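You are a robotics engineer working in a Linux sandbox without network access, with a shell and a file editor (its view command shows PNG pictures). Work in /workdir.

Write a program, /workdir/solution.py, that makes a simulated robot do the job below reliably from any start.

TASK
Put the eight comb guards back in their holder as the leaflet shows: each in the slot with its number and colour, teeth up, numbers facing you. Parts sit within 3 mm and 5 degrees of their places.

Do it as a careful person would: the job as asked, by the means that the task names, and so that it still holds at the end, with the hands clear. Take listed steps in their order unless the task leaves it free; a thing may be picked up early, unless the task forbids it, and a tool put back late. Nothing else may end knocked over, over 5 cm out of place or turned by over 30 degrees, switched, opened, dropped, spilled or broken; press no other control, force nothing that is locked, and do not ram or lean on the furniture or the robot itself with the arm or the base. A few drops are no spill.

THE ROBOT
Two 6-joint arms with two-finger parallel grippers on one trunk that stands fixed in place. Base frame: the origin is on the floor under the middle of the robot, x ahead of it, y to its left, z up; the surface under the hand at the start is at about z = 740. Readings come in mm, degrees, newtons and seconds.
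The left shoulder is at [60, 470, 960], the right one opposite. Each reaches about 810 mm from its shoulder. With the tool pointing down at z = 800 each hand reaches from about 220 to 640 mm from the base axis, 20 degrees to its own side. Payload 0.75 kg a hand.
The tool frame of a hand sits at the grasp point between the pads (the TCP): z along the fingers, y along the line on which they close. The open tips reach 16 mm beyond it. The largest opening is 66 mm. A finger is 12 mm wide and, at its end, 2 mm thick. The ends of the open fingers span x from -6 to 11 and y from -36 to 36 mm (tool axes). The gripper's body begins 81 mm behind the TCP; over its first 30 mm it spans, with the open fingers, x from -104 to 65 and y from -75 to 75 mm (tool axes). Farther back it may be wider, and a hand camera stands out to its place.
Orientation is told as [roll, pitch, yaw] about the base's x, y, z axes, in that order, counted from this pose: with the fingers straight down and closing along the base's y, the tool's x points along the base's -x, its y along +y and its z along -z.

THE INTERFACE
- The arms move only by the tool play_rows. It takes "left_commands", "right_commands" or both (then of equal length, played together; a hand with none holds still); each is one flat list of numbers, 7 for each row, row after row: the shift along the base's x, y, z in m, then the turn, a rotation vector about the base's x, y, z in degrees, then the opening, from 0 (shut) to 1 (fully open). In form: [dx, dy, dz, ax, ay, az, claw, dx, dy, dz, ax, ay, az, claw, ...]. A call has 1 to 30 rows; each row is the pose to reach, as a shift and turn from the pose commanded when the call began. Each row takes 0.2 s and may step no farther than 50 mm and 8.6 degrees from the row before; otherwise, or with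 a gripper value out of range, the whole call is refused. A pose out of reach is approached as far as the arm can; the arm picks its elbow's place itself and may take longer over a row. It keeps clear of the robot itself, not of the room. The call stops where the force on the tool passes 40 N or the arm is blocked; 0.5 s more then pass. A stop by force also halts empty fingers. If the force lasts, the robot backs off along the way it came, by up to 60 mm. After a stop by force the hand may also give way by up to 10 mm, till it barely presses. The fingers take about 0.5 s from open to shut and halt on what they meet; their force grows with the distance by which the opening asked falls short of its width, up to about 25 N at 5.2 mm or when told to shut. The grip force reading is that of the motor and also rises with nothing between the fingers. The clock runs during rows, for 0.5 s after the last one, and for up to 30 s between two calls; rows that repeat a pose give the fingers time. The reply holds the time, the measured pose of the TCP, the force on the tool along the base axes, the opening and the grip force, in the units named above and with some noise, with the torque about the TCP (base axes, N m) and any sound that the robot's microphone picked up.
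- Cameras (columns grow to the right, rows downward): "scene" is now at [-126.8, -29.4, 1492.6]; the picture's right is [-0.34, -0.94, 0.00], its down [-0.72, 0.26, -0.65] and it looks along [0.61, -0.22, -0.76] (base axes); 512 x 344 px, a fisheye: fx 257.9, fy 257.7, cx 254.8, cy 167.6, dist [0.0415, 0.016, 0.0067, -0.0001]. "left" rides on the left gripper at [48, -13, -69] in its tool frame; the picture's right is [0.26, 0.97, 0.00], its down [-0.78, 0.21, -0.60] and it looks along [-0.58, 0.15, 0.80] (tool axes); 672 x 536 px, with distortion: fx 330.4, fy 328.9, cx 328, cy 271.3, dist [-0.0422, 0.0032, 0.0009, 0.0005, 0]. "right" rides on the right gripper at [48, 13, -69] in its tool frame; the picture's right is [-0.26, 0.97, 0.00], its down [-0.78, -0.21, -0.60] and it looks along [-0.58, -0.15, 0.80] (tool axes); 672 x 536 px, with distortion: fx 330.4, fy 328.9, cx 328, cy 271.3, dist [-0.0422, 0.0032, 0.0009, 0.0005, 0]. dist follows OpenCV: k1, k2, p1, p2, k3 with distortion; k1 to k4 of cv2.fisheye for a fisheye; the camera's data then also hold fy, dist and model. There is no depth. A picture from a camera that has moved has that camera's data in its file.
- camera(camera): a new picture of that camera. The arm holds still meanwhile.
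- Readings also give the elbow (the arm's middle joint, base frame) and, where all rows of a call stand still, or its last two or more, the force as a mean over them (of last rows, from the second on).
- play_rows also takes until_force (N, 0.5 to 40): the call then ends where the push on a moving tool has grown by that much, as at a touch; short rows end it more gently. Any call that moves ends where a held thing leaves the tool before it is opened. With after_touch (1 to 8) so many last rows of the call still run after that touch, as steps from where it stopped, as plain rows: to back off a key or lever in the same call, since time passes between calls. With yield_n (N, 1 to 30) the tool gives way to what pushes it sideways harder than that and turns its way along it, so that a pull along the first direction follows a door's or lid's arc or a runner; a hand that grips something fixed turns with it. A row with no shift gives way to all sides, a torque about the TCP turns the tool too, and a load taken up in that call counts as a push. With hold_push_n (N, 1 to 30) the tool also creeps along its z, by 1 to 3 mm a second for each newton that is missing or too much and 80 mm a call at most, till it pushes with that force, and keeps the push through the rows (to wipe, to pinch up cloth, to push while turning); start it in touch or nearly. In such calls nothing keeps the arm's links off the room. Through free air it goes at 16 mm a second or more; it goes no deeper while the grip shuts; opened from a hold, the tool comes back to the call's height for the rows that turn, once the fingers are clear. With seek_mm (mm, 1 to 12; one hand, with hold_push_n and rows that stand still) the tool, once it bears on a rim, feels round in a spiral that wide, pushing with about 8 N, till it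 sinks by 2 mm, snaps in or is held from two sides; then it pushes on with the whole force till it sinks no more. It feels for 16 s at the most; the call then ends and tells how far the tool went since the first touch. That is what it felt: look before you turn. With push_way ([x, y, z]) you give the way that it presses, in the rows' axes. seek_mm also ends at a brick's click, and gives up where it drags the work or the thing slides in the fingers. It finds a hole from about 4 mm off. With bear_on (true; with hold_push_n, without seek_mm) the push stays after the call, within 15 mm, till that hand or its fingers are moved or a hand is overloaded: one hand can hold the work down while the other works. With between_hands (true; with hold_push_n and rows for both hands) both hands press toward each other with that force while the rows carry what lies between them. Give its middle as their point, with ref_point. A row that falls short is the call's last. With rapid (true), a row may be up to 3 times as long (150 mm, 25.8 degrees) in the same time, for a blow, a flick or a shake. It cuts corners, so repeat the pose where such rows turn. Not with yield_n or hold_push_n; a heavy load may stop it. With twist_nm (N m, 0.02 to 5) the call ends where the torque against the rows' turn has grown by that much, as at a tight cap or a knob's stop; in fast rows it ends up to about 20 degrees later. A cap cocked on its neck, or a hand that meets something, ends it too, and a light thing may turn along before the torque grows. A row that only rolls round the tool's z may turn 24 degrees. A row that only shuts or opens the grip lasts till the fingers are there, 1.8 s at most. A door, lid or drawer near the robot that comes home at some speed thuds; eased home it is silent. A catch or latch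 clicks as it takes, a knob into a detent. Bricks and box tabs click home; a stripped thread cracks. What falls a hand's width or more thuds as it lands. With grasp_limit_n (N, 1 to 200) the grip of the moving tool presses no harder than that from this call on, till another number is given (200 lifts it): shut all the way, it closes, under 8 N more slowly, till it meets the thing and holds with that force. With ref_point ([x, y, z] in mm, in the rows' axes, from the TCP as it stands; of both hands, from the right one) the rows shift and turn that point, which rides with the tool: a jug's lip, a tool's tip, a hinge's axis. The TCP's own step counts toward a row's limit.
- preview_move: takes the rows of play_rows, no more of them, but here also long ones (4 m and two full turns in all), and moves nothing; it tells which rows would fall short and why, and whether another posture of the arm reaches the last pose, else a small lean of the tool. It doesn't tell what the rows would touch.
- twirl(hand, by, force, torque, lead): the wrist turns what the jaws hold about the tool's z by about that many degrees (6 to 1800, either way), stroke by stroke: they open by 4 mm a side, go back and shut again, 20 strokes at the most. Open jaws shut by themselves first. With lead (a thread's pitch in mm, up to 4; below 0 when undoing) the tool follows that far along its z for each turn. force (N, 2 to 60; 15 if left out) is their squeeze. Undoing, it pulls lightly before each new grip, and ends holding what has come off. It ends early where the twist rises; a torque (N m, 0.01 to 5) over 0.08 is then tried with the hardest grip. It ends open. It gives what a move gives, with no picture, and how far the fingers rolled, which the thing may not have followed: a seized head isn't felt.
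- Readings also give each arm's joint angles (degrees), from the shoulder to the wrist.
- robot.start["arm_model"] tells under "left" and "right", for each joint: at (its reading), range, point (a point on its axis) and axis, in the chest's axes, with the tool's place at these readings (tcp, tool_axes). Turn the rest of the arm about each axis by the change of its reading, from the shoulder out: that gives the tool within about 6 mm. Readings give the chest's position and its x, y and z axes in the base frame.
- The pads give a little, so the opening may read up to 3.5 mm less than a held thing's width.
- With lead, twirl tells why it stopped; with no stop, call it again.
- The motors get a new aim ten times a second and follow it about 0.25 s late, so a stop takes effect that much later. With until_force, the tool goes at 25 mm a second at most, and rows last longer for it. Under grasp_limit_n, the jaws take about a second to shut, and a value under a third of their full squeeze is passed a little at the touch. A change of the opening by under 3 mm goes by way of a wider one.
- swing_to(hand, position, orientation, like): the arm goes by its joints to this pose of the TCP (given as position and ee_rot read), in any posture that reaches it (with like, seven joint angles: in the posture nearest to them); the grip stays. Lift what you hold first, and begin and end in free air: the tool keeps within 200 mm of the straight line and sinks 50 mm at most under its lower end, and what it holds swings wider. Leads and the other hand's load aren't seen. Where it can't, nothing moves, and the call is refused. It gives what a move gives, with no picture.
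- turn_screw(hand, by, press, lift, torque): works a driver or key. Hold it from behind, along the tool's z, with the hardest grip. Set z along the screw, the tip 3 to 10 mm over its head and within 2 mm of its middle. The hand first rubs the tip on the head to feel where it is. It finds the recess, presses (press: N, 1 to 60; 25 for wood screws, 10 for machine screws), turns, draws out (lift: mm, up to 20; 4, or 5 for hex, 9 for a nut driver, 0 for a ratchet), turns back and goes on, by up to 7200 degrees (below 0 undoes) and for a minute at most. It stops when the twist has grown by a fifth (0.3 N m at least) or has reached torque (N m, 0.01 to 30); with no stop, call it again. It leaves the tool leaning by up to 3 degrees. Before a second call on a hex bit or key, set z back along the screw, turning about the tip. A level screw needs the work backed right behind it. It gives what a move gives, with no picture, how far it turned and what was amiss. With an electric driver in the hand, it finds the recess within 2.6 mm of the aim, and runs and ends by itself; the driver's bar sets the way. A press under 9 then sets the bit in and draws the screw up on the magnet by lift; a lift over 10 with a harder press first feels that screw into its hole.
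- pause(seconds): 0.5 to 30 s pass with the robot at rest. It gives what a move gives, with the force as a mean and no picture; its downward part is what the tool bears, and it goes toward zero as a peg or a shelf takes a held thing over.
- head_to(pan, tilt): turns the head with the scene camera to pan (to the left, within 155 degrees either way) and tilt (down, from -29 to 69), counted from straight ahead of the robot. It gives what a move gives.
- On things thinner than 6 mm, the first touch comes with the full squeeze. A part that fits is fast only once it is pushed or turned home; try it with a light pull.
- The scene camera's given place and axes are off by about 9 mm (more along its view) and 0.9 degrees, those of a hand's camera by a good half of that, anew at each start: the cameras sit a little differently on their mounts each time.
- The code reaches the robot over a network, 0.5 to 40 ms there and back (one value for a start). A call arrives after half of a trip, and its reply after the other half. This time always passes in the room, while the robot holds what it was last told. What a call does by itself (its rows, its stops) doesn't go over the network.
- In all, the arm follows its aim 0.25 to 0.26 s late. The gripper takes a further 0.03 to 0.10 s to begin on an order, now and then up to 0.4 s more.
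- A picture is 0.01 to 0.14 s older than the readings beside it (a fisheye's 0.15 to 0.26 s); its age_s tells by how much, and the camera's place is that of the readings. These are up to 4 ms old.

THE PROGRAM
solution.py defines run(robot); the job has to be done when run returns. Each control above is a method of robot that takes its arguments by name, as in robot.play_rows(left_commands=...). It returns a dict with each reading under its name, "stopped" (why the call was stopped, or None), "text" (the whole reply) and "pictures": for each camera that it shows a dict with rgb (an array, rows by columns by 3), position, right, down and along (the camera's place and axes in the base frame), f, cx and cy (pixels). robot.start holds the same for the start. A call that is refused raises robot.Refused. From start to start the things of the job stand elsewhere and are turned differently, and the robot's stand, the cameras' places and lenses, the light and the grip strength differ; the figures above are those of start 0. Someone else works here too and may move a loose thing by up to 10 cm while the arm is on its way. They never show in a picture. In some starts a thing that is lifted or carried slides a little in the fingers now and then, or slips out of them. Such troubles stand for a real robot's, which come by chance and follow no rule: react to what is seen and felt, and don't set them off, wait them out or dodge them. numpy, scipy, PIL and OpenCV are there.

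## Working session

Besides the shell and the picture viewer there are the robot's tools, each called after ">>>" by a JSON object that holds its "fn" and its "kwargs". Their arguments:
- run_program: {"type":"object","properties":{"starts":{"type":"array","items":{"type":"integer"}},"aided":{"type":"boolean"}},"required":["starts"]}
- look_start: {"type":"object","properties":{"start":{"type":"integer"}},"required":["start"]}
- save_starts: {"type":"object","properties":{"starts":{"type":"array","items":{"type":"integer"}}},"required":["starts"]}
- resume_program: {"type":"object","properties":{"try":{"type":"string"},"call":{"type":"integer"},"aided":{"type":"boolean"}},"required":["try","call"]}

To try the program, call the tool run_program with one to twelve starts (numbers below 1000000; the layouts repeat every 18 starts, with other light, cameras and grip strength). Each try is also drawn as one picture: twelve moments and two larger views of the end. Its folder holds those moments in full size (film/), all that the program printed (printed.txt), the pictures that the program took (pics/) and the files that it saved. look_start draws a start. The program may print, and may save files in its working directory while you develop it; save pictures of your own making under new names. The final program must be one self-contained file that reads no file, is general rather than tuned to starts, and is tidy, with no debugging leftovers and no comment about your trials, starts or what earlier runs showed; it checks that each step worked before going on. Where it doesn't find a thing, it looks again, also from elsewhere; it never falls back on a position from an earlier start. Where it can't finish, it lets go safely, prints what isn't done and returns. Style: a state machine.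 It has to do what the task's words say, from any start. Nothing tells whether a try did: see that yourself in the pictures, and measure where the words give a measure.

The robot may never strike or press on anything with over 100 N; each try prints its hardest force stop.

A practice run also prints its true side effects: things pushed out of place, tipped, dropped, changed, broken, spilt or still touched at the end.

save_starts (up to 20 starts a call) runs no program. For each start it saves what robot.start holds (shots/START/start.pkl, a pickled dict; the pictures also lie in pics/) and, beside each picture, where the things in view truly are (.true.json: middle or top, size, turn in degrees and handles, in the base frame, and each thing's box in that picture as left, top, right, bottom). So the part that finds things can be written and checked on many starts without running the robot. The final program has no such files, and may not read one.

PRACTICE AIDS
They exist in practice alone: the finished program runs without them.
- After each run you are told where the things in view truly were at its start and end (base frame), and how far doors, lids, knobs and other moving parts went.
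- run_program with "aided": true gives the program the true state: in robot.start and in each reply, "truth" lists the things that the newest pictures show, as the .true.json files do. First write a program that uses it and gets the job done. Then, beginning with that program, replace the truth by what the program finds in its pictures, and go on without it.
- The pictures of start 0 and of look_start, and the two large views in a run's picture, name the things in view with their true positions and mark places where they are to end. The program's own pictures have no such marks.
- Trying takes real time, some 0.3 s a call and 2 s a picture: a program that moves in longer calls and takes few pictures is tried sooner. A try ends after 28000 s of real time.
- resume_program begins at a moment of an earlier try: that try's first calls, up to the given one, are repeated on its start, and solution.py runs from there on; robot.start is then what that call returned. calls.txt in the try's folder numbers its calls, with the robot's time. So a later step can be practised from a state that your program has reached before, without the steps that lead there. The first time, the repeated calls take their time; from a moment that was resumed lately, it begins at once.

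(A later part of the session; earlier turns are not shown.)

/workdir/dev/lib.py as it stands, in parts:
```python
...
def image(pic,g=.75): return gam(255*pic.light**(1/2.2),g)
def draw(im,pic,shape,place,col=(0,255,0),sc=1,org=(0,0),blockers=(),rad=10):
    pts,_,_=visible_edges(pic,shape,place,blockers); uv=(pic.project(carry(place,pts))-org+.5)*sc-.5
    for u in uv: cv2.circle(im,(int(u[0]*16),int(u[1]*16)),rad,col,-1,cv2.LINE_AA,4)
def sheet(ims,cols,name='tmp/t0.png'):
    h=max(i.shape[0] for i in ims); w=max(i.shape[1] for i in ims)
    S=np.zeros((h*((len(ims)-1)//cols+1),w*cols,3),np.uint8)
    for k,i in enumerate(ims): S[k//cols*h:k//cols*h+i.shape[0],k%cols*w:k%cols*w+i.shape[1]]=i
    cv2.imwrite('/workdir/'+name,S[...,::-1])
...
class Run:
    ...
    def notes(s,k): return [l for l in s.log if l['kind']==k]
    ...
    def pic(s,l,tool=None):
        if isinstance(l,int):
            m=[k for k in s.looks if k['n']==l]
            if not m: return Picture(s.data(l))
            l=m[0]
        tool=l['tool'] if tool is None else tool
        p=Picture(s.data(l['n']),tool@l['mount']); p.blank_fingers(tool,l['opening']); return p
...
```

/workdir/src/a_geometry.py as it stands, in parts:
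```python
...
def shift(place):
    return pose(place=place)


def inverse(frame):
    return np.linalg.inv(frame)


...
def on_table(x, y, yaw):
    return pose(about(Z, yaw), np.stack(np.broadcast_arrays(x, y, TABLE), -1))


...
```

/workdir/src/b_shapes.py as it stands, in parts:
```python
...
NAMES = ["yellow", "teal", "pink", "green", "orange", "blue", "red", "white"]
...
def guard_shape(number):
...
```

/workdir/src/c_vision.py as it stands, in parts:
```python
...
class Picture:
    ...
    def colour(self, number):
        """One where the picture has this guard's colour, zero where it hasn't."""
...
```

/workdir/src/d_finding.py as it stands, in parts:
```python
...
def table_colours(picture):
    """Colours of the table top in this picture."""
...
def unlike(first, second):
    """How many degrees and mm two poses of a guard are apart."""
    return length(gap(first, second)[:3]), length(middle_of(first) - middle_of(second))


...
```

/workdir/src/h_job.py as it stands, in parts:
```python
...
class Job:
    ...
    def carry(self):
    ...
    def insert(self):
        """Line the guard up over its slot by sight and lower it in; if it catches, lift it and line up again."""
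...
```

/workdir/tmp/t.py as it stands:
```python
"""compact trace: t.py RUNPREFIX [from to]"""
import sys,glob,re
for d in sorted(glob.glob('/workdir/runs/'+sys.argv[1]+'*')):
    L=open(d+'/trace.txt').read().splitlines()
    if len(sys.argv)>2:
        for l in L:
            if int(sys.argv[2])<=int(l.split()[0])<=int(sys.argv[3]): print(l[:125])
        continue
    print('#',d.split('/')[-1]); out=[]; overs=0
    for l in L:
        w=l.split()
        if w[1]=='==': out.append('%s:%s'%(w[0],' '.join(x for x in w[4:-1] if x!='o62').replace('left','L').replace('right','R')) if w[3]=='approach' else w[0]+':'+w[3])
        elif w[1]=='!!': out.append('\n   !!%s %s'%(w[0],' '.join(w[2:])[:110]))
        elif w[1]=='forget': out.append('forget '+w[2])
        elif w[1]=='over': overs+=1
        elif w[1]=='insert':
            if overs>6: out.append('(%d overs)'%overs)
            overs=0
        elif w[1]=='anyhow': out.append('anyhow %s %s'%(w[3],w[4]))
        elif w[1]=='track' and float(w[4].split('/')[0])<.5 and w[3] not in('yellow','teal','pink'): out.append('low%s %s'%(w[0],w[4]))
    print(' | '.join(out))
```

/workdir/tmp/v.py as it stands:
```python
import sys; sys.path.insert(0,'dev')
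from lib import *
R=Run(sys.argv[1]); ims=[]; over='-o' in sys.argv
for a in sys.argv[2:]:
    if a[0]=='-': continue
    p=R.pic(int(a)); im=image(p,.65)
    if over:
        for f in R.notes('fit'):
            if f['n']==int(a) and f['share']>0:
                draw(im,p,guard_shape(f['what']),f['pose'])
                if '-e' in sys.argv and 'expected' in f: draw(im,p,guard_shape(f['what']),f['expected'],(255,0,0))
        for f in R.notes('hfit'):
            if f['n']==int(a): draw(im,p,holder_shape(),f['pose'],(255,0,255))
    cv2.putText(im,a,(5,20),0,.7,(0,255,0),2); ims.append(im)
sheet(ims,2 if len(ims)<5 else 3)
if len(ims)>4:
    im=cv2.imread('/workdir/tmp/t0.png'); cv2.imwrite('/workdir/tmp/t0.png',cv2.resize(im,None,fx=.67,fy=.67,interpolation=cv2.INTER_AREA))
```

```bash
cd /workdir && export OMP_NUM_THREADS=1 OPENBLAS_NUM_THREADS=1 && cat > tmp/w1.py <<'E'
import sys; sys.path.insert(0,'dev')
from lib import *
R=Run(sys.argv[1]); ims=[]
wood=R.notes('fit')[-1]['wood']
for a in sys.argv[2:]:
    p=R.pic(int(a)); im=image(p,.65)
    if p.fisheye:
        p.wood=np.median(table_colours(p),0)
    else: p.wood=wood
    for f in R.notes('fit'):
        if f['n']==int(a) and f['what']==7: draw(im,p,guard_shape(7),f['pose'])
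    c=p.colour(7); m=np.uint8(np.dstack([c,c,c])*255)
    if p.fisheye: im,m=[cv2.resize(k[20:220,130:380],(672,536),interpolation=cv2.INTER_CUBIC) for k in (im,m)]
    cv2.putText(im,a,(5,20),0,.7,(0,255,0),2); ims+=[im,m]
sheet(ims,4)
im=cv2.imread('/workdir/tmp/t0.png'); cv2.imwrite('/workdir/tmp/t0.png',cv2.resize(im,None,fx=.55,fy=.55,interpolation=cv2.INTER_AREA))
E
python3 tmp/t.py 019_start40 55 86; python3 tmp/w1.py 019_start40 60 68 70 85 109 111
```

```text
 55   faults 13 549.0 -70.2
 55 calibrate -> overview 17s 
 60 overview -> search 0s 
 62    fits_at 62 red 0.66 lead 0.29 451.8 107.9 764.0 up -0.0 0.0 1.0 0.8s
 62    fits_at 62 teal 0.00 lead -0.46 584.1 138.6 768.9 up -0.0 0.0 1.0 2.9s
 62    fits_at 62 green 0.79 lead 0.40 585.0 138.2 766.2 up 0.0 0.0 1.0 0.7s
 62    fits_at 62 white 0.00 lead -0.25 423.4 173.5 758.6 up -0.0 -1.0 0.0 4.3s
 62    fits_at 62 orange 0.73 lead 0.39 441.2 167.0 764.2 up -0.0 -0.0 1.0 0.8s
 66    fits_at 66 white 0.26 lead 0.02 514.7 -456.0 761.8 up -0.0 1.0 0.0 4.2s
 66    fits_at 66 blue 0.71 lead 0.35 543.7 -479.6 765.1 up 0.0 0.0 1.0 0.9s
 68    fits_at 68 teal 0.78 lead 0.17 383.7 -148.8 763.4 up -0.0 -0.0 1.0 0.8s
 68    fits_at 68 white 0.57 lead 0.21 492.5 -346.0 763.7 up -0.0 0.0 1.0 4.8s
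 68    fits_at 68 yellow 0.57 lead 0.13 462.3 -299.3 764.0 up -0.0 0.0 1.0 3.4s
 70    fits_at 70 white 0.63 lead 0.09 492.3 -346.9 764.6 up -0.0 0.0 1.0 4.0s
 70    fits_at 70 yellow 0.52 lead 0.09 462.4 -298.8 763.7 up -0.0 0.0 1.0 3.1s
 72    fits_at 72 yellow 0.67 lead 0.23 462.2 -297.4 764.7 up -0.0 0.0 1.0 0.7s
 74    fits_at 74 white 0.00 lead -0.12 391.1 53.7 762.4 up -0.0 1.0 0.0 4.5s
 74    fits_at 74 pink 0.56 lead 0.11 434.3 39.6 765.1 up -0.0 -0.0 1.0 3.8s
 76    fits_at 76 white 0.32 lead 0.06 556.6 -6.3 759.3 up 0.0 -1.0 -0.0 3.7s
 76    fits_at 76 pink 0.64 lead 0.14 435.4 38.4 766.4 up 0.0 -0.0 1.0 3.7s
 81    fits_at 81 white 0.25 lead 0.01 718.7 45.0 747.2 up 1.0 -0.0 -0.0 4.3s
 83    fits_at 83 white 0.31 lead 0.06 716.0 38.1 747.5 up 1.0 -0.0 0.0 3.9s
 85    fits_at 85 white 0.43 lead 0.10 699.5 41.2 762.9 up 0.0 -1.0 -0.0 3.9s
 85    anyhow 85 white 0.67 686.9 -13.0 769.0 0.7 -0.7 -0.4 20s
 85 search -> choose 81s 
 85 == choose approach orange left W-10@38u o62 >(410,240) [1.3]  3s
```

View /workdir/tmp/t0.png

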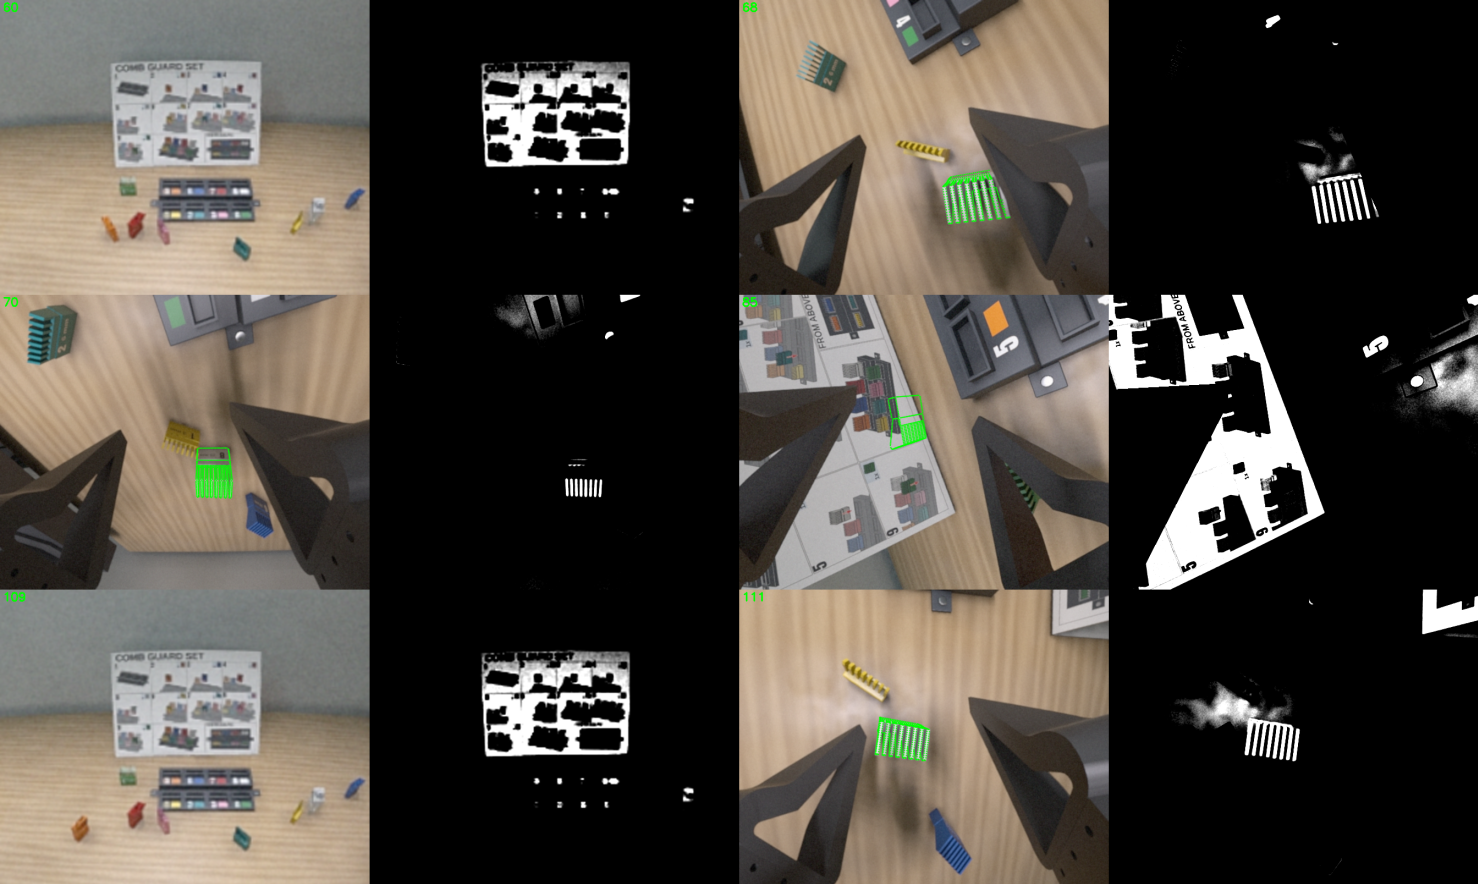

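```bash
cd /workdir && export OMP_NUM_THREADS=1 OPENBLAS_NUM_THREADS=1 && python3 tmp/t.py 019_start37 212 268 | grep -v holder; python3 tmp/v.py 019_start37 -o -e 247 249
```

```text
212    track 212 red 0.80/621 -0.0 -0.8 -0.1 0.4 -0.1 0.2 0.1s
212   seat red True
212 release -> overview 0s 
216 overview -> choose 0s 
216   forget white
216 == choose overview None  0s
218 overview -> search 0s 
220    fits_at 220 white 0.66 lead 0.34 517.5 -195.3 765.5 up -0.0 0.0 1.0 1.0s
220 search -> choose 1s 
220 == choose approach white right W-20@38o o62 >(410,-160) [1.2]  2s
224    track 224 white 0.69/456 -0.1 0.1 -0.1 0.2 0.9 -1.0 0.1s
225 approach -> grip 0s 
226    track 226 white 0.55/724 0.1 -0.1 0.1 0.3 0.3 -0.4 0.9s
230    track 230 white 0.76/555 -0.2 1.0 -0.1 -0.5 0.1 0.4 0.2s
230 grip -> carry 1s open 42.0
232    track 232 white 0.72/555 0.1 -0.0 0.0 -0.0 0.0 -0.0 0.1s
232 carry -> set_down 0s white right W-19@38o o62 >(410,-160) [0.0]
234    track 234 white 0.72/555 0.0 0.0 0.0 -0.0 0.0 -0.0 0.1s
236 set_down -> release 0s dz -2.8
239    track 239 white 0.74/464 -0.1 -0.0 0.0 0.2 0.1 -3.1 0.1s
239 release -> overview 0s 
243 overview -> choose 0s 
243 == choose approach white right W60@38u o62 >SLOT [0.2]  1s
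247    track 247 white 0.75/724 -0.7 0.1 -0.1 -0.8 -0.4 -2.4 0.1s
248 approach -> grip 0s 
249    track 249 white 0.76/736 -0.2 0.3 -0.0 0.1 0.1 -0.1 0.1s
249   forget white
249 !! grip Setback("the white guard isn't where it was")
253 recover -> overview 0s 
258 overview -> search 0s 
260    fits_at 260 white 0.67 lead 0.28 410.5 -160.2 763.5 up -0.0 -0.0 1.0 1.0s
260 search -> choose 1s 
260 == choose approach white right W30@38u o62 >SLOT [0.4]  1s
263    track 263 white 0.75/738 -0.8 -0.1 -0.1 0.3 -0.1 -2.3 0.1s
264 approach -> grip 0s 
265    track 265 white 0.76/701 -0.2 -0.0 -0.1 0.2 0.1 -0.2 0.1s
```

View /workdir/tmp/t0.png

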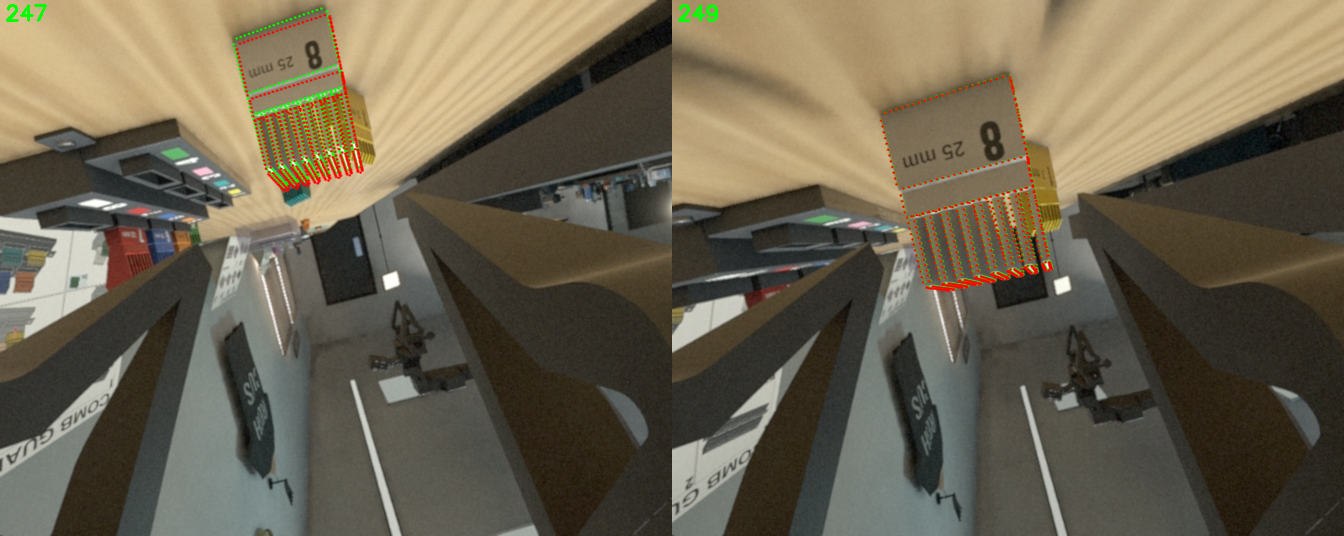

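```bash
cd /workdir && ls shots | tr '\n' ' '; ls shots/0 shots/0/pics; python3 -c "
import json;d=json.load(open('/workdir/shots/4/pics/000_scene.true.json'));print(str(d)[:700])"; ls -t tmp/*.py | head -20 | tr '\n' ' '; grep -l viewdata tmp/*.py | xargs ls -t | head -1 | xargs cat
```

```text
0 1 10 11 12 13 14 15 16 17 2 3 4 5 6 7 8 9 shots/0:
pics
start.pkl

shots/0/pics:
000_left.json
000_left.png
000_left.true.json
000_right.json
000_right.png
000_right.true.json
000_scene.json
000_scene.png
000_scene.true.json
{'time_s': 0.0, 'things': [{'name': 'yellow comb guard', 'centre': [463.0, -299.0, 766.0], 'size': [44.0, 14.0, 52.0], 'yaw': 144.0, 'tilt': 0, 'foot_top_z': [740.0, 792.0], 'box': [332, 71, 344, 89]}, {'name': 'teal comb guard', 'centre': [384.0, -147.0, 767.0], 'size': [44.0, 14.0, 54.0], 'yaw': 40.0, 'tilt': 0, 'foot_top_z': [740.0, 794.0], 'box': [292, 86, 306, 104]}, {'name': 'pink comb guard', 'centre': [434.0, 38.0, 768.0], 'size': [44.0, 14.0, 56.0], 'yaw': 27.0, 'tilt': 0, 'foot_top_z': [740.0, 796.0], 'box': [239, 72, 249, 91]}, {'name': 'green comb guard', 'centre': [587.0, 138.0, 769.0], 'size': [44.0, 17.0, 58.0], 'yaw': -89.0, 'tilt': 0, 'foot_top_z': [740.0, 798.0], 'box': [21
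tmp/w1.py tmp/t.py tmp/s4.py tmp/s3.py tmp/s2.py tmp/s1.py tmp/q.py tmp/v.py tmp/a.py tmp/p1.py tmp/s2r.py tmp/c3.py tmp/c2.py tmp/c1.py tmp/g4.py tmp/g3.py tmp/h3.py tmp/h2.py tmp/h1.py tmp/lag.py import sys; sys.path.insert(0,'dev')
from lib import *
class FR: start=pickle.load(open('shots/0/start.pkl','rb'))
D=viewdata(); ds=sorted(D,key=lambda d:int(d.split('start')[1]))
def desc(m):
    h=m.grasp.hold; p=carry(h,PINCH[None])[0]; w=m.grasp.opening==WIDE
    return '%s%s:%s%d@%d%s>%s'%(NAMES[m.number][0],m.arm.name[0].upper(),'W' if w else 'T',round(np.degrees(np.arctan2(h[0 if w else 1,2],-h[2,2]))),round(p[2]),'u' if h[2,0]<0 else 'o','S' if m.to_slot else '(%d,%d)'%tuple(m.target[:2,3]))+'[%.1f]'%m.cost
if __name__=='__main__':
  for k in map(int,sys.argv[1:]):
    v=D[ds[k]]; arms=[Arm(FR,h) for h in SIDES]; off=np.median([w['pose'][:3,3]-v['G'][w['n']][:3,3] for w in v['V'] if w['cam']!='scene'],0)*(1,1,0)
    for a in arms: a.faults=v['F'][a.side]
    room=Room(v['H'],v['L'],(v['H'][1,3]-620,v['H'][1,3]+640),{n:shift(off)@g for n,g in v['G'].items()}); P=Planner(room,arms); out=[]; t=time.time()
    for n in LEAFLET_ORDER:
        while n not in room.seated and len(out)<40:
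            m,w=P.next_move(n)
            if m is None: out.append('FAIL '+NAMES[n]); break
            out.append(('*' if w else '')+desc(m)); room.guards[m.number]=m.target
            if m.to_slot: room.seated.add(n)
    print(k,len(out),'%.0fs'%(time.time()-t),' '.join(out),flush=True)
```

>>> {"fn": "run_program", "kwargs": {"starts": [42,43,44,45,46,47,48,49,50,51,52,53]}}

```text
start 42: the program ran to its end; ended at 942 s after 444 calls; force stops 0; side effects: none; picture: runs/020_start42/film.png
truly, at the start (base frame, mm): yellow comb guard middle [597.0, -159.0, 766.0], turned -172.0 degrees; teal comb guard middle [645.0, 367.0, 767.0], turned 158.0 degrees; pink comb guard middle [316.0, -2.0, 768.0], turned -74.0 degrees; green comb guard middle [343.0, 118.0, 769.0], turned 57.0 degrees; orange comb guard middle [519.0, 358.0, 770.0], turned 27.0 degrees; blue comb guard middle [644.0, -59.0, 771.0], turned 50.0 degrees; red comb guard middle [424.0, -46.0, 772.0], turned -74.0 degrees; white comb guard middle [396.0, -294.0, 773.0], turned -161.0 degrees
truly, at the end (base frame, mm): yellow comb guard middle [522.0, 120.0, 780.0], turned -90.0 degrees; teal comb guard middle [522.0, 60.0, 781.0], turned -90.0 degrees; pink comb guard middle [522.0, 0.0, 782.0], turned -90.0 degrees; green comb guard middle [523.0, -60.0, 783.0], turned -90.0 degrees; orange comb guard middle [590.0, 120.0, 804.0], turned -90.0 degrees; blue comb guard middle [592.0, 60.0, 805.0], turned -90.0 degrees; red comb guard middle [593.0, 0.0, 806.0], turned -89.0 degrees; white comb guard middle [595.0, -60.0, 807.0], turned -90.0 degrees
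All eight guards are in the holder.
cpu 134

start 43: the program ran to its end; ended at 1057 s after 496 calls; force stops 0; side effects: none; picture: runs/020_start43/film.png
truly, at the start (base frame, mm): yellow comb guard middle [411.0, -308.0, 766.0], turned 84.0 degrees; teal comb guard middle [445.0, 48.0, 767.0], turned 73.0 degrees; pink comb guard middle [443.0, -132.0, 768.0], turned 24.0 degrees; green comb guard middle [457.0, 289.0, 769.0], turned 137.0 degrees; orange comb guard middle [587.0, 310.0, 770.0], turned -85.0 degrees; blue comb guard middle [628.0, 45.0, 771.0], turned -92.0 degrees; red comb guard middle [294.0, 51.0, 772.0], turned -94.0 degrees; white comb guard middle [417.0, -34.0, 773.0], turned 180.0 degrees
truly, at the end (base frame, mm): yellow comb guard middle [522.0, 120.0, 780.0], turned -90.0 degrees; teal comb guard middle [522.0, 60.0, 781.0], turned -90.0 degrees; pink comb guard middle [522.0, 0.0, 782.0], turned -90.0 degrees; green comb guard middle [523.0, -60.0, 783.0], turned -90.0 degrees; orange comb guard middle [590.0, 120.0, 804.0], turned -90.0 degrees; blue comb guard middle [592.0, 60.0, 805.0], turned -90.0 degrees; red comb guard middle [593.0, 0.0, 806.0], turned -90.0 degrees; white comb guard middle [595.0, -60.0, 807.0], turned -90.0 degrees
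release: the red guard isn't where it was
approach: the pink guard isn't where it was
All eight guards are in the holder.
cpu 144

start 44: the program ran to its end; ended at 1065 s after 427 calls; force stops 0; side effects: none; picture: runs/020_start44/film.png
truly, at the start (base frame, mm): yellow comb guard middle [431.0, -212.0, 766.0], turned -153.0 degrees; teal comb guard middle [608.0, 94.0, 767.0], turned 144.0 degrees; pink comb guard middle [447.0, -95.0, 768.0], turned -105.0 degrees; green comb guard middle [530.0, 170.0, 769.0], turned 144.0 degrees; orange comb guard middle [630.0, -89.0, 770.0], turned -104.0 degrees; blue comb guard middle [333.0, -506.0, 771.0], turned 87.0 degrees; red comb guard middle [339.0, 69.0, 772.0], turned 135.0 degrees; white comb guard middle [614.0, -393.0, 773.0], turned 32.0 degrees; comb guard leaflet middle [775.0, -239.0, 873.0], turned -94.0 degrees
truly, at the end (base frame, mm): yellow comb guard middle [522.0, -80.0, 780.0], turned -90.0 degrees; teal comb guard middle [522.0, -140.0, 781.0], turned -89.0 degrees; pink comb guard middle [522.0, -200.0, 782.0], turned -90.0 degrees; green comb guard middle [523.0, -260.0, 783.0], turned -90.0 degrees; orange comb guard middle [590.0, -80.0, 804.0], turned -90.0 degrees; blue comb guard middle [592.0, -140.0, 805.0], turned -90.0 degrees; red comb guard middle [594.0, -200.0, 806.0], turned -90.0 degrees; white comb guard middle [614.0, -393.0, 773.0], turned 32.0 degrees; clear heater lid middle [550.0, 635.0, 794.0], turned -87.0 degrees
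Not in the holder: white
cpu 241

start 45: the program ran to its end; ended at 926 s after 484 calls; force stops 0; side effects: none; picture: runs/020_start45/film.png
truly, at the start (base frame, mm): yellow comb guard middle [583.0, -390.0, 766.0], turned 83.0 degrees; teal comb guard middle [407.0, 70.0, 767.0], turned -76.0 degrees; pink comb guard middle [561.0, -298.0, 768.0], turned -151.0 degrees; green comb guard middle [289.0, 187.0, 769.0], turned 51.0 degrees; orange comb guard middle [666.0, 216.0, 770.0], turned 80.0 degrees; blue comb guard middle [417.0, -78.0, 771.0], turned -91.0 degrees; red comb guard middle [483.0, 209.0, 772.0], turned -126.0 degrees; white comb guard middle [485.0, -348.0, 773.0], turned 171.0 degrees
truly, at the end (base frame, mm): yellow comb guard middle [522.0, 70.0, 780.0], turned -90.0 degrees; teal comb guard middle [522.0, 10.0, 781.0], turned -90.0 degrees; pink comb guard middle [522.0, -50.0, 782.0], turned -90.0 degrees; green comb guard middle [523.0, -110.0, 783.0], turned -90.0 degrees; orange comb guard middle [590.0, 70.0, 804.0], turned -90.0 degrees; blue comb guard middle [592.0, 10.0, 805.0], turned -89.0 degrees; red comb guard middle [593.0, -50.0, 806.0], turned -89.0 degrees; white comb guard middle [595.0, -110.0, 807.0], turned -90.0 degrees
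approach: the red guard isn't where it was
All eight guards are in the holder.
cpu 128

start 46: the program ran to its end; ended at 1090 s after 526 calls; force stops 0; side effects: none; picture: runs/020_start46/film.png
truly, at the start (base frame, mm): yellow comb guard middle [502.0, -281.0, 766.0], turned -92.0 degrees; teal comb guard middle [666.0, 267.0, 767.0], turned 138.0 degrees; pink comb guard middle [427.0, -408.0, 768.0], turned -81.0 degrees; green comb guard middle [657.0, 146.0, 769.0], turned -102.0 degrees; orange comb guard middle [321.0, 108.0, 770.0], turned 168.0 degrees; blue comb guard middle [531.0, -384.0, 771.0], turned -178.0 degrees; red comb guard middle [400.0, -18.0, 772.0], turned 156.0 degrees; white comb guard middle [530.0, -199.0, 773.0], turned 133.0 degrees
truly, at the end (base frame, mm): yellow comb guard middle [572.0, 70.0, 780.0], turned -90.0 degrees; teal comb guard middle [572.0, 10.0, 781.0], turned -90.0 degrees; pink comb guard middle [572.0, -50.0, 782.0], turned -90.0 degrees; green comb guard middle [574.0, -110.0, 783.0], turned -90.0 degrees; orange comb guard middle [640.0, 70.0, 804.0], turned -90.0 degrees; blue comb guard middle [641.0, 10.0, 805.0], turned -90.0 degrees; red comb guard middle [643.0, -50.0, 806.0], turned -90.0 degrees; white comb guard middle [645.0, -110.0, 807.0], turned -89.0 degrees
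All eight guards are in the holder.
cpu 132

start 47: the program ran to its end; ended at 1360 s after 556 calls; force stops 0; side effects: none; picture: runs/020_start47/film.png
truly, at the start (base frame, mm): yellow comb guard middle [563.0, -170.0, 766.0], turned 53.0 degrees; teal comb guard middle [337.0, 31.0, 767.0], turned 100.0 degrees; pink comb guard middle [505.0, -258.0, 768.0], turned -71.0 degrees; green comb guard middle [435.0, 170.0, 769.0], turned -77.0 degrees; orange comb guard middle [420.0, 372.0, 770.0], turned -125.0 degrees; blue comb guard middle [457.0, -358.0, 771.0], turned 112.0 degrees; red comb guard middle [632.0, 74.0, 772.0], turned -100.0 degrees; white comb guard middle [459.0, -179.0, 773.0], turned 64.0 degrees
truly, at the end (base frame, mm): yellow comb guard middle [522.0, 120.0, 780.0], turned -90.0 degrees; teal comb guard middle [522.0, 60.0, 781.0], turned -90.0 degrees; pink comb guard middle [522.0, 0.0, 782.0], turned -90.0 degrees; green comb guard middle [523.0, -60.0, 783.0], turned -90.0 degrees; orange comb guard middle [590.0, 120.0, 804.0], turned -90.0 degrees; blue comb guard middle [591.0, 61.0, 805.0], turned -90.0 degrees; red comb guard middle [594.0, 0.0, 806.0], turned -90.0 degrees; white comb guard middle [595.0, -60.0, 807.0], turned -90.0 degrees
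approach: the red guard isn't where it was
All eight guards are in the holder.
cpu 418

start 48: the program ran to its end; ended at 985 s after 495 calls; force stops 0; side effects: none; picture: runs/020_start48/film.png
truly, at the start (base frame, mm): yellow comb guard middle [452.0, -345.0, 766.0], turned 69.0 degrees; teal comb guard middle [655.0, 50.0, 767.0], turned 65.0 degrees; pink comb guard middle [399.0, 61.0, 768.0], turned 95.0 degrees; green comb guard middle [407.0, 248.0, 769.0], turned -101.0 degrees; orange comb guard middle [428.0, 414.0, 770.0], turned 120.0 degrees; blue comb guard middle [581.0, -163.0, 771.0], turned 70.0 degrees; red comb guard middle [345.0, 126.0, 772.0], turned -43.0 degrees; white comb guard middle [345.0, 5.0, 773.0], turned 39.0 degrees
truly, at the end (base frame, mm): yellow comb guard middle [522.0, 120.0, 780.0], turned -90.0 degrees; teal comb guard middle [522.0, 60.0, 781.0], turned -90.0 degrees; pink comb guard middle [522.0, 0.0, 782.0], turned -90.0 degrees; green comb guard middle [523.0, -60.0, 783.0], turned -90.0 degrees; orange comb guard middle [590.0, 120.0, 804.0], turned -90.0 degrees; blue comb guard middle [592.0, 60.0, 805.0], turned -90.0 degrees; red comb guard middle [593.0, 0.0, 806.0], turned -90.0 degrees; white comb guard middle [595.0, -60.0, 807.0], turned -89.0 degrees
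All eight guards are in the holder.
cpu 95

start 49: the program ran to its end; ended at 893 s after 436 calls; force stops 0; side effects: none; picture: runs/020_start49/film.png
truly, at the start (base frame, mm): yellow comb guard middle [533.0, -333.0, 766.0], turned -178.0 degrees; teal comb guard middle [626.0, 202.0, 767.0], turned -135.0 degrees; pink comb guard middle [432.0, -57.0, 768.0], turned 128.0 degrees; green comb guard middle [375.0, 39.0, 769.0], turned -40.0 degrees; orange comb guard middle [541.0, 396.0, 770.0], turned 85.0 degrees; blue comb guard middle [644.0, 79.0, 771.0], turned -177.0 degrees; red comb guard middle [320.0, 312.0, 772.0], turned -3.0 degrees; white comb guard middle [277.0, -172.0, 773.0], turned 116.0 degrees
truly, at the end (base frame, mm): yellow comb guard middle [522.0, 120.0, 780.0], turned -90.0 degrees; teal comb guard middle [522.0, 60.0, 781.0], turned -90.0 degrees; pink comb guard middle [522.0, 0.0, 782.0], turned -90.0 degrees; green comb guard middle [524.0, -60.0, 783.0], turned -90.0 degrees; orange comb guard middle [590.0, 120.0, 804.0], turned -90.0 degrees; blue comb guard middle [592.0, 60.0, 805.0], turned -90.0 degrees; red comb guard middle [594.0, 0.0, 806.0], turned -90.0 degrees; white comb guard middle [595.0, -60.0, 807.0], turned -90.0 degrees
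All eight guards are in the holder.
cpu 110

start 50: the program ran to its end; ended at 976 s after 488 calls; force stops 0; side effects: none; picture: runs/020_start50/film.png
truly, at the start (base frame, mm): yellow comb guard middle [461.0, -230.0, 766.0], turned 31.0 degrees; teal comb guard middle [682.0, 360.0, 767.0], turned -90.0 degrees; pink comb guard middle [622.0, -333.0, 768.0], turned -177.0 degrees; green comb guard middle [373.0, 373.0, 769.0], turned 171.0 degrees; orange comb guard middle [645.0, 237.0, 770.0], turned 55.0 degrees; blue comb guard middle [340.0, 42.0, 771.0], turned 62.0 degrees; red comb guard middle [339.0, 159.0, 772.0], turned -166.0 degrees; white comb guard middle [380.0, -212.0, 773.0], turned 154.0 degrees
truly, at the end (base frame, mm): yellow comb guard middle [522.0, 120.0, 780.0], turned -90.0 degrees; teal comb guard middle [522.0, 60.0, 781.0], turned -90.0 degrees; pink comb guard middle [522.0, 0.0, 782.0], turned -90.0 degrees; green comb guard middle [523.0, -60.0, 783.0], turned -90.0 degrees; orange comb guard middle [590.0, 120.0, 804.0], turned -90.0 degrees; blue comb guard middle [592.0, 60.0, 805.0], turned -90.0 degrees; red comb guard middle [593.0, 0.0, 806.0], turned -90.0 degrees; white comb guard middle [595.0, -60.0, 807.0], turned -90.0 degrees
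All eight guards are in the holder.
cpu 118

start 51: the program ran to its end; ended at 924 s after 466 calls; force stops 0; side effects: none; picture: runs/020_start51/film.png
truly, at the start (base frame, mm): yellow comb guard middle [406.0, -120.0, 766.0], turned -78.0 degrees; teal comb guard middle [517.0, 312.0, 767.0], turned 68.0 degrees; pink comb guard middle [510.0, -170.0, 768.0], turned -130.0 degrees; green comb guard middle [522.0, 429.0, 769.0], turned 53.0 degrees; orange comb guard middle [385.0, 53.0, 770.0], turned 119.0 degrees; blue comb guard middle [414.0, -191.0, 771.0], turned -28.0 degrees; red comb guard middle [419.0, -16.0, 772.0], turned 74.0 degrees; white comb guard middle [455.0, -387.0, 773.0], turned 164.0 degrees
truly, at the end (base frame, mm): yellow comb guard middle [522.0, 120.0, 780.0], turned -90.0 degrees; teal comb guard middle [522.0, 60.0, 781.0], turned -90.0 degrees; pink comb guard middle [522.0, 0.0, 782.0], turned -90.0 degrees; green comb guard middle [524.0, -60.0, 783.0], turned -90.0 degrees; orange comb guard middle [590.0, 120.0, 804.0], turned -90.0 degrees; blue comb guard middle [591.0, 60.0, 805.0], turned -90.0 degrees; red comb guard middle [593.0, 0.0, 806.0], turned -90.0 degrees; white comb guard middle [595.0, -60.0, 807.0], turned -89.0 degrees
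All eight guards are in the holder.
cpu 108

start 52: the program ran to its end; ended at 1047 s after 506 calls; force stops 0; side effects: none; picture: runs/020_start52/film.png
truly, at the start (base frame, mm): yellow comb guard middle [538.0, -291.0, 766.0], turned -37.0 degrees; teal comb guard middle [583.0, 500.0, 767.0], turned 84.0 degrees; pink comb guard middle [412.0, -221.0, 768.0], turned -103.0 degrees; green comb guard middle [586.0, 368.0, 769.0], turned -145.0 degrees; orange comb guard middle [389.0, 336.0, 770.0], turned 157.0 degrees; blue comb guard middle [546.0, -125.0, 771.0], turned 16.0 degrees; red comb guard middle [348.0, 63.0, 772.0], turned 1.0 degrees; white comb guard middle [422.0, -149.0, 773.0], turned 148.0 degrees; comb guard leaflet middle [778.0, -77.0, 873.0], turned -99.0 degrees
truly, at the end (base frame, mm): yellow comb guard middle [522.0, 120.0, 780.0], turned -90.0 degrees; teal comb guard middle [522.0, 60.0, 781.0], turned -90.0 degrees; pink comb guard middle [522.0, 0.0, 782.0], turned -90.0 degrees; green comb guard middle [524.0, -60.0, 783.0], turned -90.0 degrees; orange comb guard middle [590.0, 120.0, 804.0], turned -90.0 degrees; blue comb guard middle [591.0, 60.0, 805.0], turned -90.0 degrees; red comb guard middle [593.0, 0.0, 806.0], turned -90.0 degrees; white comb guard middle [595.0, -60.0, 807.0], turned -90.0 degrees
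grip: the white guard isn't where it was
All eight guards are in the holder.
cpu 115

start 53: the program ran to its end; ended at 852 s after 411 calls; force stops 0; side effects: none; picture: runs/020_start53/film.png
truly, at the start (base frame, mm): yellow comb guard middle [543.0, -187.0, 766.0], turned -14.0 degrees; teal comb guard middle [379.0, -74.0, 767.0], turned -148.0 degrees; pink comb guard middle [462.0, -283.0, 768.0], turned -106.0 degrees; green comb guard middle [645.0, 193.0, 769.0], turned -153.0 degrees; orange comb guard middle [438.0, 37.0, 770.0], turned 75.0 degrees; blue comb guard middle [328.0, -13.0, 771.0], turned 123.0 degrees; red comb guard middle [686.0, 343.0, 772.0], turned -139.0 degrees; white comb guard middle [448.0, -103.0, 773.0], turned 89.0 degrees
truly, at the end (base frame, mm): yellow comb guard middle [522.0, 120.0, 780.0], turned -90.0 degrees; teal comb guard middle [522.0, 60.0, 781.0], turned -90.0 degrees; pink comb guard middle [522.0, 0.0, 782.0], turned -90.0 degrees; green comb guard middle [523.0, -60.0, 783.0], turned -90.0 degrees; orange comb guard middle [590.0, 120.0, 804.0], turned -90.0 degrees; blue comb guard middle [591.0, 60.0, 805.0], turned -90.0 degrees; red comb guard middle [593.0, 0.0, 806.0], turned -90.0 degrees; white comb guard middle [595.0, -60.0, 807.0], turned -89.0 degrees
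All eight guards are in the holder.
cpu 81
```

```bash
cd /workdir && for s in 43 44 45 47; do python3 tmp/t.py 020_start$s; done; grep -c . runs/020_start*/trace.txt | head -0; echo; grep -h "track" runs/0{19,20}_start*/trace.txt | awk '{a=($7<0?-$7:$7); if (a>3.5 && $5+0>0.55) print}' | cut -c1-90 | head -20
```

```text
# 020_start43
low61 0.26/640 | forget blue | 75:blue L W48@52u >(260,240) [2.3] * | 102:orange L W30@38u >SLOT [0.2] | 130:blue L W50@45u >SLOT [0.3] | 159:red L W-10@38o >(310,80) [1.7] | forget red | 
   !!178 release Setback("the red guard isn't where it was") | 188:red L W60@45u >SLOT [0.7] | (8 overs) | 228:white R W-20@38o >(310,-80) [1.3] | 252:white R W55@38u >SLOT [0.2] | 280:yellow R W0@38o >(310,-80) [1.1] | 302:yellow L W30@38u >SLOT [0.0] | 333:teal L W-20@38o >(360,80) [1.0] | 356:teal L W55@38u >SLOT [0.0] | 390:pink R W50@38u >SLOT [0.3] | forget pink | 
   !!394 approach Setback("the pink guard isn't where it was") | 405:pink R W30@38u >SLOT [0.9] | 433:green L W-10@38u >(310,80) [1.2] | 456:green R W60@38u >SLOT [0.1] | 490:inspect
# 020_start44
low77 0.18/623 | forget orange | anyhow white 0.62 | 95:orange R W40@50u >SLOT [2.1] | forget white | anyhow white 0.73 | 128:blue R W30@38o >(360,-400) [1.2] | 151:blue R W40@38u >SLOT [0.2] | 176:red L W-10@38u >(310,80) [1.2] | 200:red R W60@38u >SLOT [0.1] | forget white | 230:overview | anyhow white 0.76 | forget white | 240:overview | anyhow white 0.74 | 255:yellow R W30@38u >SLOT [0.0] | 279:teal L T25@42u o38 >(310,80) [2.4] | 303:teal R W30@38u >SLOT [0.1] | 334:pink R W60@38u >SLOT [0.0] | 366:green L W-10@38u >(310,80) [1.2] | 389:green R W55@38u >SLOT [0.1] | 421:inspect | low425 0.33/198
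# 020_start45
83:orange L W-30@38u >(410,320) [1.2] | 108:orange L W50@38u >SLOT [0.0] | 137:blue R W55@38u >SLOT [0.8] | (12 overs) | 181:red L W-10@38o >(310,80) [1.3] | forget red | 
   !!184 approach Setback("the red guard isn't where it was") | 194:red L W10@19u >(360,0) [1.6] | low206 0.45/561 | low208 0.43/562 | 217:red R W40@38u >SLOT [0.3] | 247:white R W25@56u >SLOT [0.5] | 275:yellow R W-10@38u >(360,-80) [1.1] | 298:yellow L W30@38u >SLOT [0.0] | (8 overs) | 334:teal L W40@38u >SLOT [0.2] | (19 overs) | 395:pink R W40@38u >SLOT [0.1] | 422:green L W0@38o >(310,80) [1.1] | 444:green R W60@38u >SLOT [0.0] | 478:inspect
# 020_start47
anyhow white 0.21 | anyhow white 0.27 | anyhow white 0.14 | anyhow white 0.12 | anyhow white 0.19 | anyhow white 0.69 | anyhow white 0.12 | anyhow white 0.64 | anyhow white 0.72 | 153:red L W42@54o >(260,240) [3.1] * | forget red | 
   !!159 approach Setback("the red guard isn't where it was") | forget white | 172:red L W50@54u >(260,240) [3.1] * | forget white | 200:orange L W40@38u >SLOT [0.3] | 233:blue R W-10@38u >(360,-80) [1.5] | 257:blue L W40@45u >SLOT [0.5] | (11 overs) | 298:red L W60@45u >SLOT [1.1] | 331:white R W30@45u >SLOT [1.1] | (14 overs) | 381:yellow R W-20@38o >(360,-80) [1.3] | 405:yellow L W30@38u >SLOT [0.0] | 435:teal L W30@38u >SLOT [0.6] | (7 overs) | 470:pink R W48@46u >SLOT [1.3] | 496:green L W-10@38u >(310,80) [1.1] | 520:green R W60@38u >SLOT [0.1] | 550:inspect

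 74    track 74 teal 0.57/568 -6.3 -30.1 -2.3 20.3 -8.2 -3.6 0.6s
340    track 340 teal 0.66/402 -0.1 -3.9 -0.5 1.4 -0.0 0.1 0.1s
145    track 145 orange 0.78/546 -0.1 -4.4 0.0 0.5 -0.0 -1.1 0.1s
```

```bash
cd /workdir && export OMP_NUM_THREADS=1 OPENBLAS_NUM_THREADS=1 && python3 tmp/t.py 020_start43 172 188; python3 tmp/t.py 020_start43 390 405; python3 tmp/t.py 020_start45 181 194;  python3 tmp/t.py 020_start47 153 172; cat > tmp/vv.py <<'E'
import sys; sys.path.insert(0,'dev')
from lib import *
ims=[]
for a in sys.argv[1:]:
    if a[0]=='-': continue
    s,n=a.split(':'); n=int(n); R=Run(sorted(_g.glob('/workdir/runs/*_start'+s))[-1]) if 0 else Run(sorted(__import__('glob').glob('/workdir/runs/*_start'+s))[-1])
    p=R.pic(n); im=image(p,.65)
    if '-n' not in sys.argv:
      for f in R.notes('fit'):
        if f['n']==n and f['share']>0: draw(im,p,guard_shape(f['what']),f['pose'])
    if p.fisheye: im=cv2.resize(im[10:210,130:380],(672,536),interpolation=cv2.INTER_CUBIC)
    cv2.putText(im,a,(5,20),0,.7,(0,255,0),2); ims.append(im)
sheet(ims,2 if len(ims)<5 else 3)
im=cv2.imread('/workdir/tmp/t0.png'); f=.67 if len(ims)>4 else .8; cv2.imwrite('/workdir/tmp/t0.png',cv2.resize(im,None,fx=f,fy=f,interpolation=cv2.INTER_AREA))
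E
python3 tmp/vv.py 43:178 43:394 45:184 47:159 45:206 45:208
```

```text
173    track 173 red 0.67/592 0.0 0.0 0.0 -0.0 -0.0 0.0 0.1s
175 set_down -> release 0s dz -3.5
178    track 178 red 0.64/714 0.3 0.1 0.1 0.3 -0.1 -3.6 0.1s
178   forget red
178    fits_at 178 red 0.00 lead -0.32 310.3 80.3 762.4 up -0.0 0.0 1.0 3.9s
178 !! release Setback("the red guard isn't where it was")
182 recover -> overview 0s 
186 overview -> search 0s 
188    fits_at 188 red 0.71 lead 0.57 309.9 81.3 762.9 up -0.0 0.0 1.0 1.2s
188 search -> choose 1s 
188 == choose approach red left W60@45u o62 >SLOT [0.7]  1s
390 overview -> choose 0s 
390 == choose approach pink right W50@38u o62 >SLOT [0.3]  0s
394    track 394 pink 0.70/496 -0.6 0.0 -0.0 0.2 0.3 -2.1 0.1s
394    track 394 pink 0.39/497 0.5 -0.0 0.0 -0.6 -0.2 -0.5 0.1s
394   forget pink
394    fits_at 394 pink 0.00 lead -0.50 450.2 -127.0 763.9 up -0.0 -0.0 1.0 1.1s
394    fits_at 394 pink 0.00 lead -0.34 450.1 -126.9 764.0 up -0.0 -0.0 1.0 0.9s
394 !! approach Setback("the pink guard isn't where it was")
398 recover -> overview 0s 
403 overview -> search 0s 
405    fits_at 405 pink 0.70 lead 0.17 449.1 -126.7 764.4 up -0.0 -0.0 1.0 0.8s
405 search -> choose 1s 
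405 == choose approach pink right W30@38u o62 >SLOT [0.9]  0s
181 overview -> choose 0s 
181 == choose approach red left W-10@38o o62 >(310,80) [1.3]  2s
184    track 184 red 0.65/724 0.2 -0.4 0.0 -0.7 -0.9 -2.4 0.1s
184   forget red
184    fits_at 184 red 0.00 lead -0.30 477.6 212.1 763.6 up 0.0 0.0 1.0 0.9s
184 !! approach Setback("the red guard isn't where it was")
188 recover -> overview 0s 
192 overview -> search 0s 
194    fits_at 194 red 0.75 lead 0.40 478.4 212.5 764.0 up 0.0 0.0 1.0 1.2s
194 search -> choose 1s 
194 == choose approach red left W10@19u o62 >(360,0) [1.6]  2s
153    fits_at 153 white 0.00 lead -0.10 208.9 -328.1 760.0 up 0.0 -1.0 -0.0 4.9s
153    anyhow 149 white 0.72 202.1 -313.0 802.3 0.0 -1.0 -0.3 27s
153 search -> choose 325s 
153 == choose approach red left W42@54o o62 >(260,240) [3.1] * 3s
159    track 159 red 0.72/603 0.2 -0.1 0.4 0.6 -0.6 0.9 0.2s
159   forget red
159    fits_at 159 red 0.00 lead -0.42 639.5 76.5 766.9 up 0.0 0.0 1.0 1.0s
159 !! approach Setback("the red guard isn't where it was")
163 recover -> overview 0s 
168   forget white
168 overview -> search 0s 
170    fits_at 170 red 0.72 lead 0.40 639.1 77.1 766.4 up 0.0 0.0 1.0 0.9s
172    fits_at 172 white 0.70 lead 0.30 480.8 -181.5 765.7 up -0.0 -0.0 1.0 1.0s
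172 search -> choose 2s 
172 == choose approach red left W50@54u o62 >(260,240) [3.1] * 3s
```

View /workdir/tmp/t0.png

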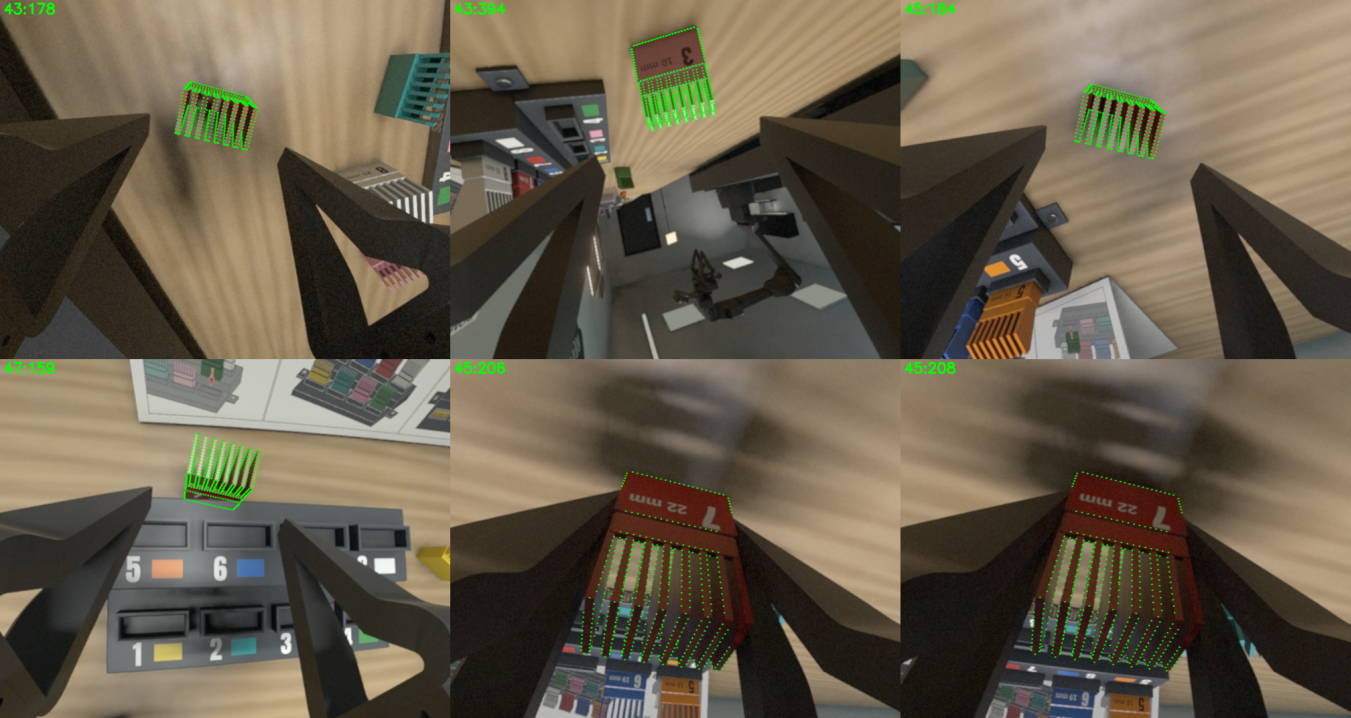

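```bash
cd /workdir && export OMP_NUM_THREADS=1 OPENBLAS_NUM_THREADS=1 && cat >> dev/lib.py <<'E'
import glob
def runs(*pre): return [d for p in pre for d in sorted(glob.glob('/workdir/runs/%s_start*'%p))]
def startno(d): return int(d.split('start')[-1])
def start_truth(d):
    out={}
    for f in glob.glob('/workdir/shots/%d/pics/*.true.json'%(startno(d)%18)):
        for t in json.load(open(f))['things']:
            nm=t['name'].split()[0]
            if nm in NAMES and 'comb' in t['name']:
                n=NAMES.index(nm); out[n]=on_table(*t['centre'][:2],t['yaw']+90)@shift((-(max(7,.3+3.16*n)-7)/2,0,0))
            elif t['name']=='comb guard leaflet': out['L']=t
    return out
E
cat > tmp/m1.py <<'E'
import sys; sys.path.insert(0,'dev')
from lib import *
for d in runs(*sys.argv[1:]):
    R=Run(d); T=start_truth(d); st=[s for s in R.notes('state') if s['name']=='search'][0]['room']
    o=[]
    for n,g in st['G'].items():
        if n in T:
            a,m=unlike(g,T[n])
            if m>9 or a>5: o.append('%s %.0fdeg %s'%(NAMES[n],a,(g-T[n])[:2,3].round()))
    l=''
    if 'L' in T:
        t=T['L']; L=st['L']; l='leaflet %s yaw %.1f'%(carry(inverse(L),np.array([t['centre']]))[0,:2].round(),t['yaw']+90-np.degrees(np.arctan2(L[1,0],L[0,0])))
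    print(startno(d),len(T),'|'.join(o),l)
E
python3 tmp/m1.py 019 020
```

```text
36 8  
37 8 orange 1deg [ 7. -9.]|green 0deg [ 6. -8.]|white 171deg [143. 257.] 
38 8  
39 9 blue 1deg [7. 6.] leaflet [86. -3.] yaw 1.5
40 8 white 120deg [192. 308.] 
41 8  
42 8 blue 1deg [ 5. -8.] 
43 8 yellow 0deg [8. 5.] 
44 9 orange 1deg [9. 5.]|blue 0deg [10.  3.]|yellow 1deg [9. 2.]|pink 0deg [9. 4.]|white 78deg [ 73. 249.] leaflet [ 69. -11.] yaw 0.5
45 9  leaflet [68.  2.] yaw 0.2
46 8 blue 1deg [8. 5.]|yellow 1deg [7. 6.]|white 0deg [8. 5.] 
47 8 orange 0deg [11.  0.]|pink 0deg [12. -1.]|blue 0deg [11. -0.]|red 1deg [13.  2.]|yellow 0deg [13. -1.]|teal 1deg [12. -1.]|green 0deg [11. -0.]|white 114deg [-274. -108.] 
48 8  
49 9  leaflet [71.  0.] yaw -1.4
50 8 teal 1deg [-5. 10.]|pink 1deg [5. 8.] 
51 8  
52 8  
53 8  
```

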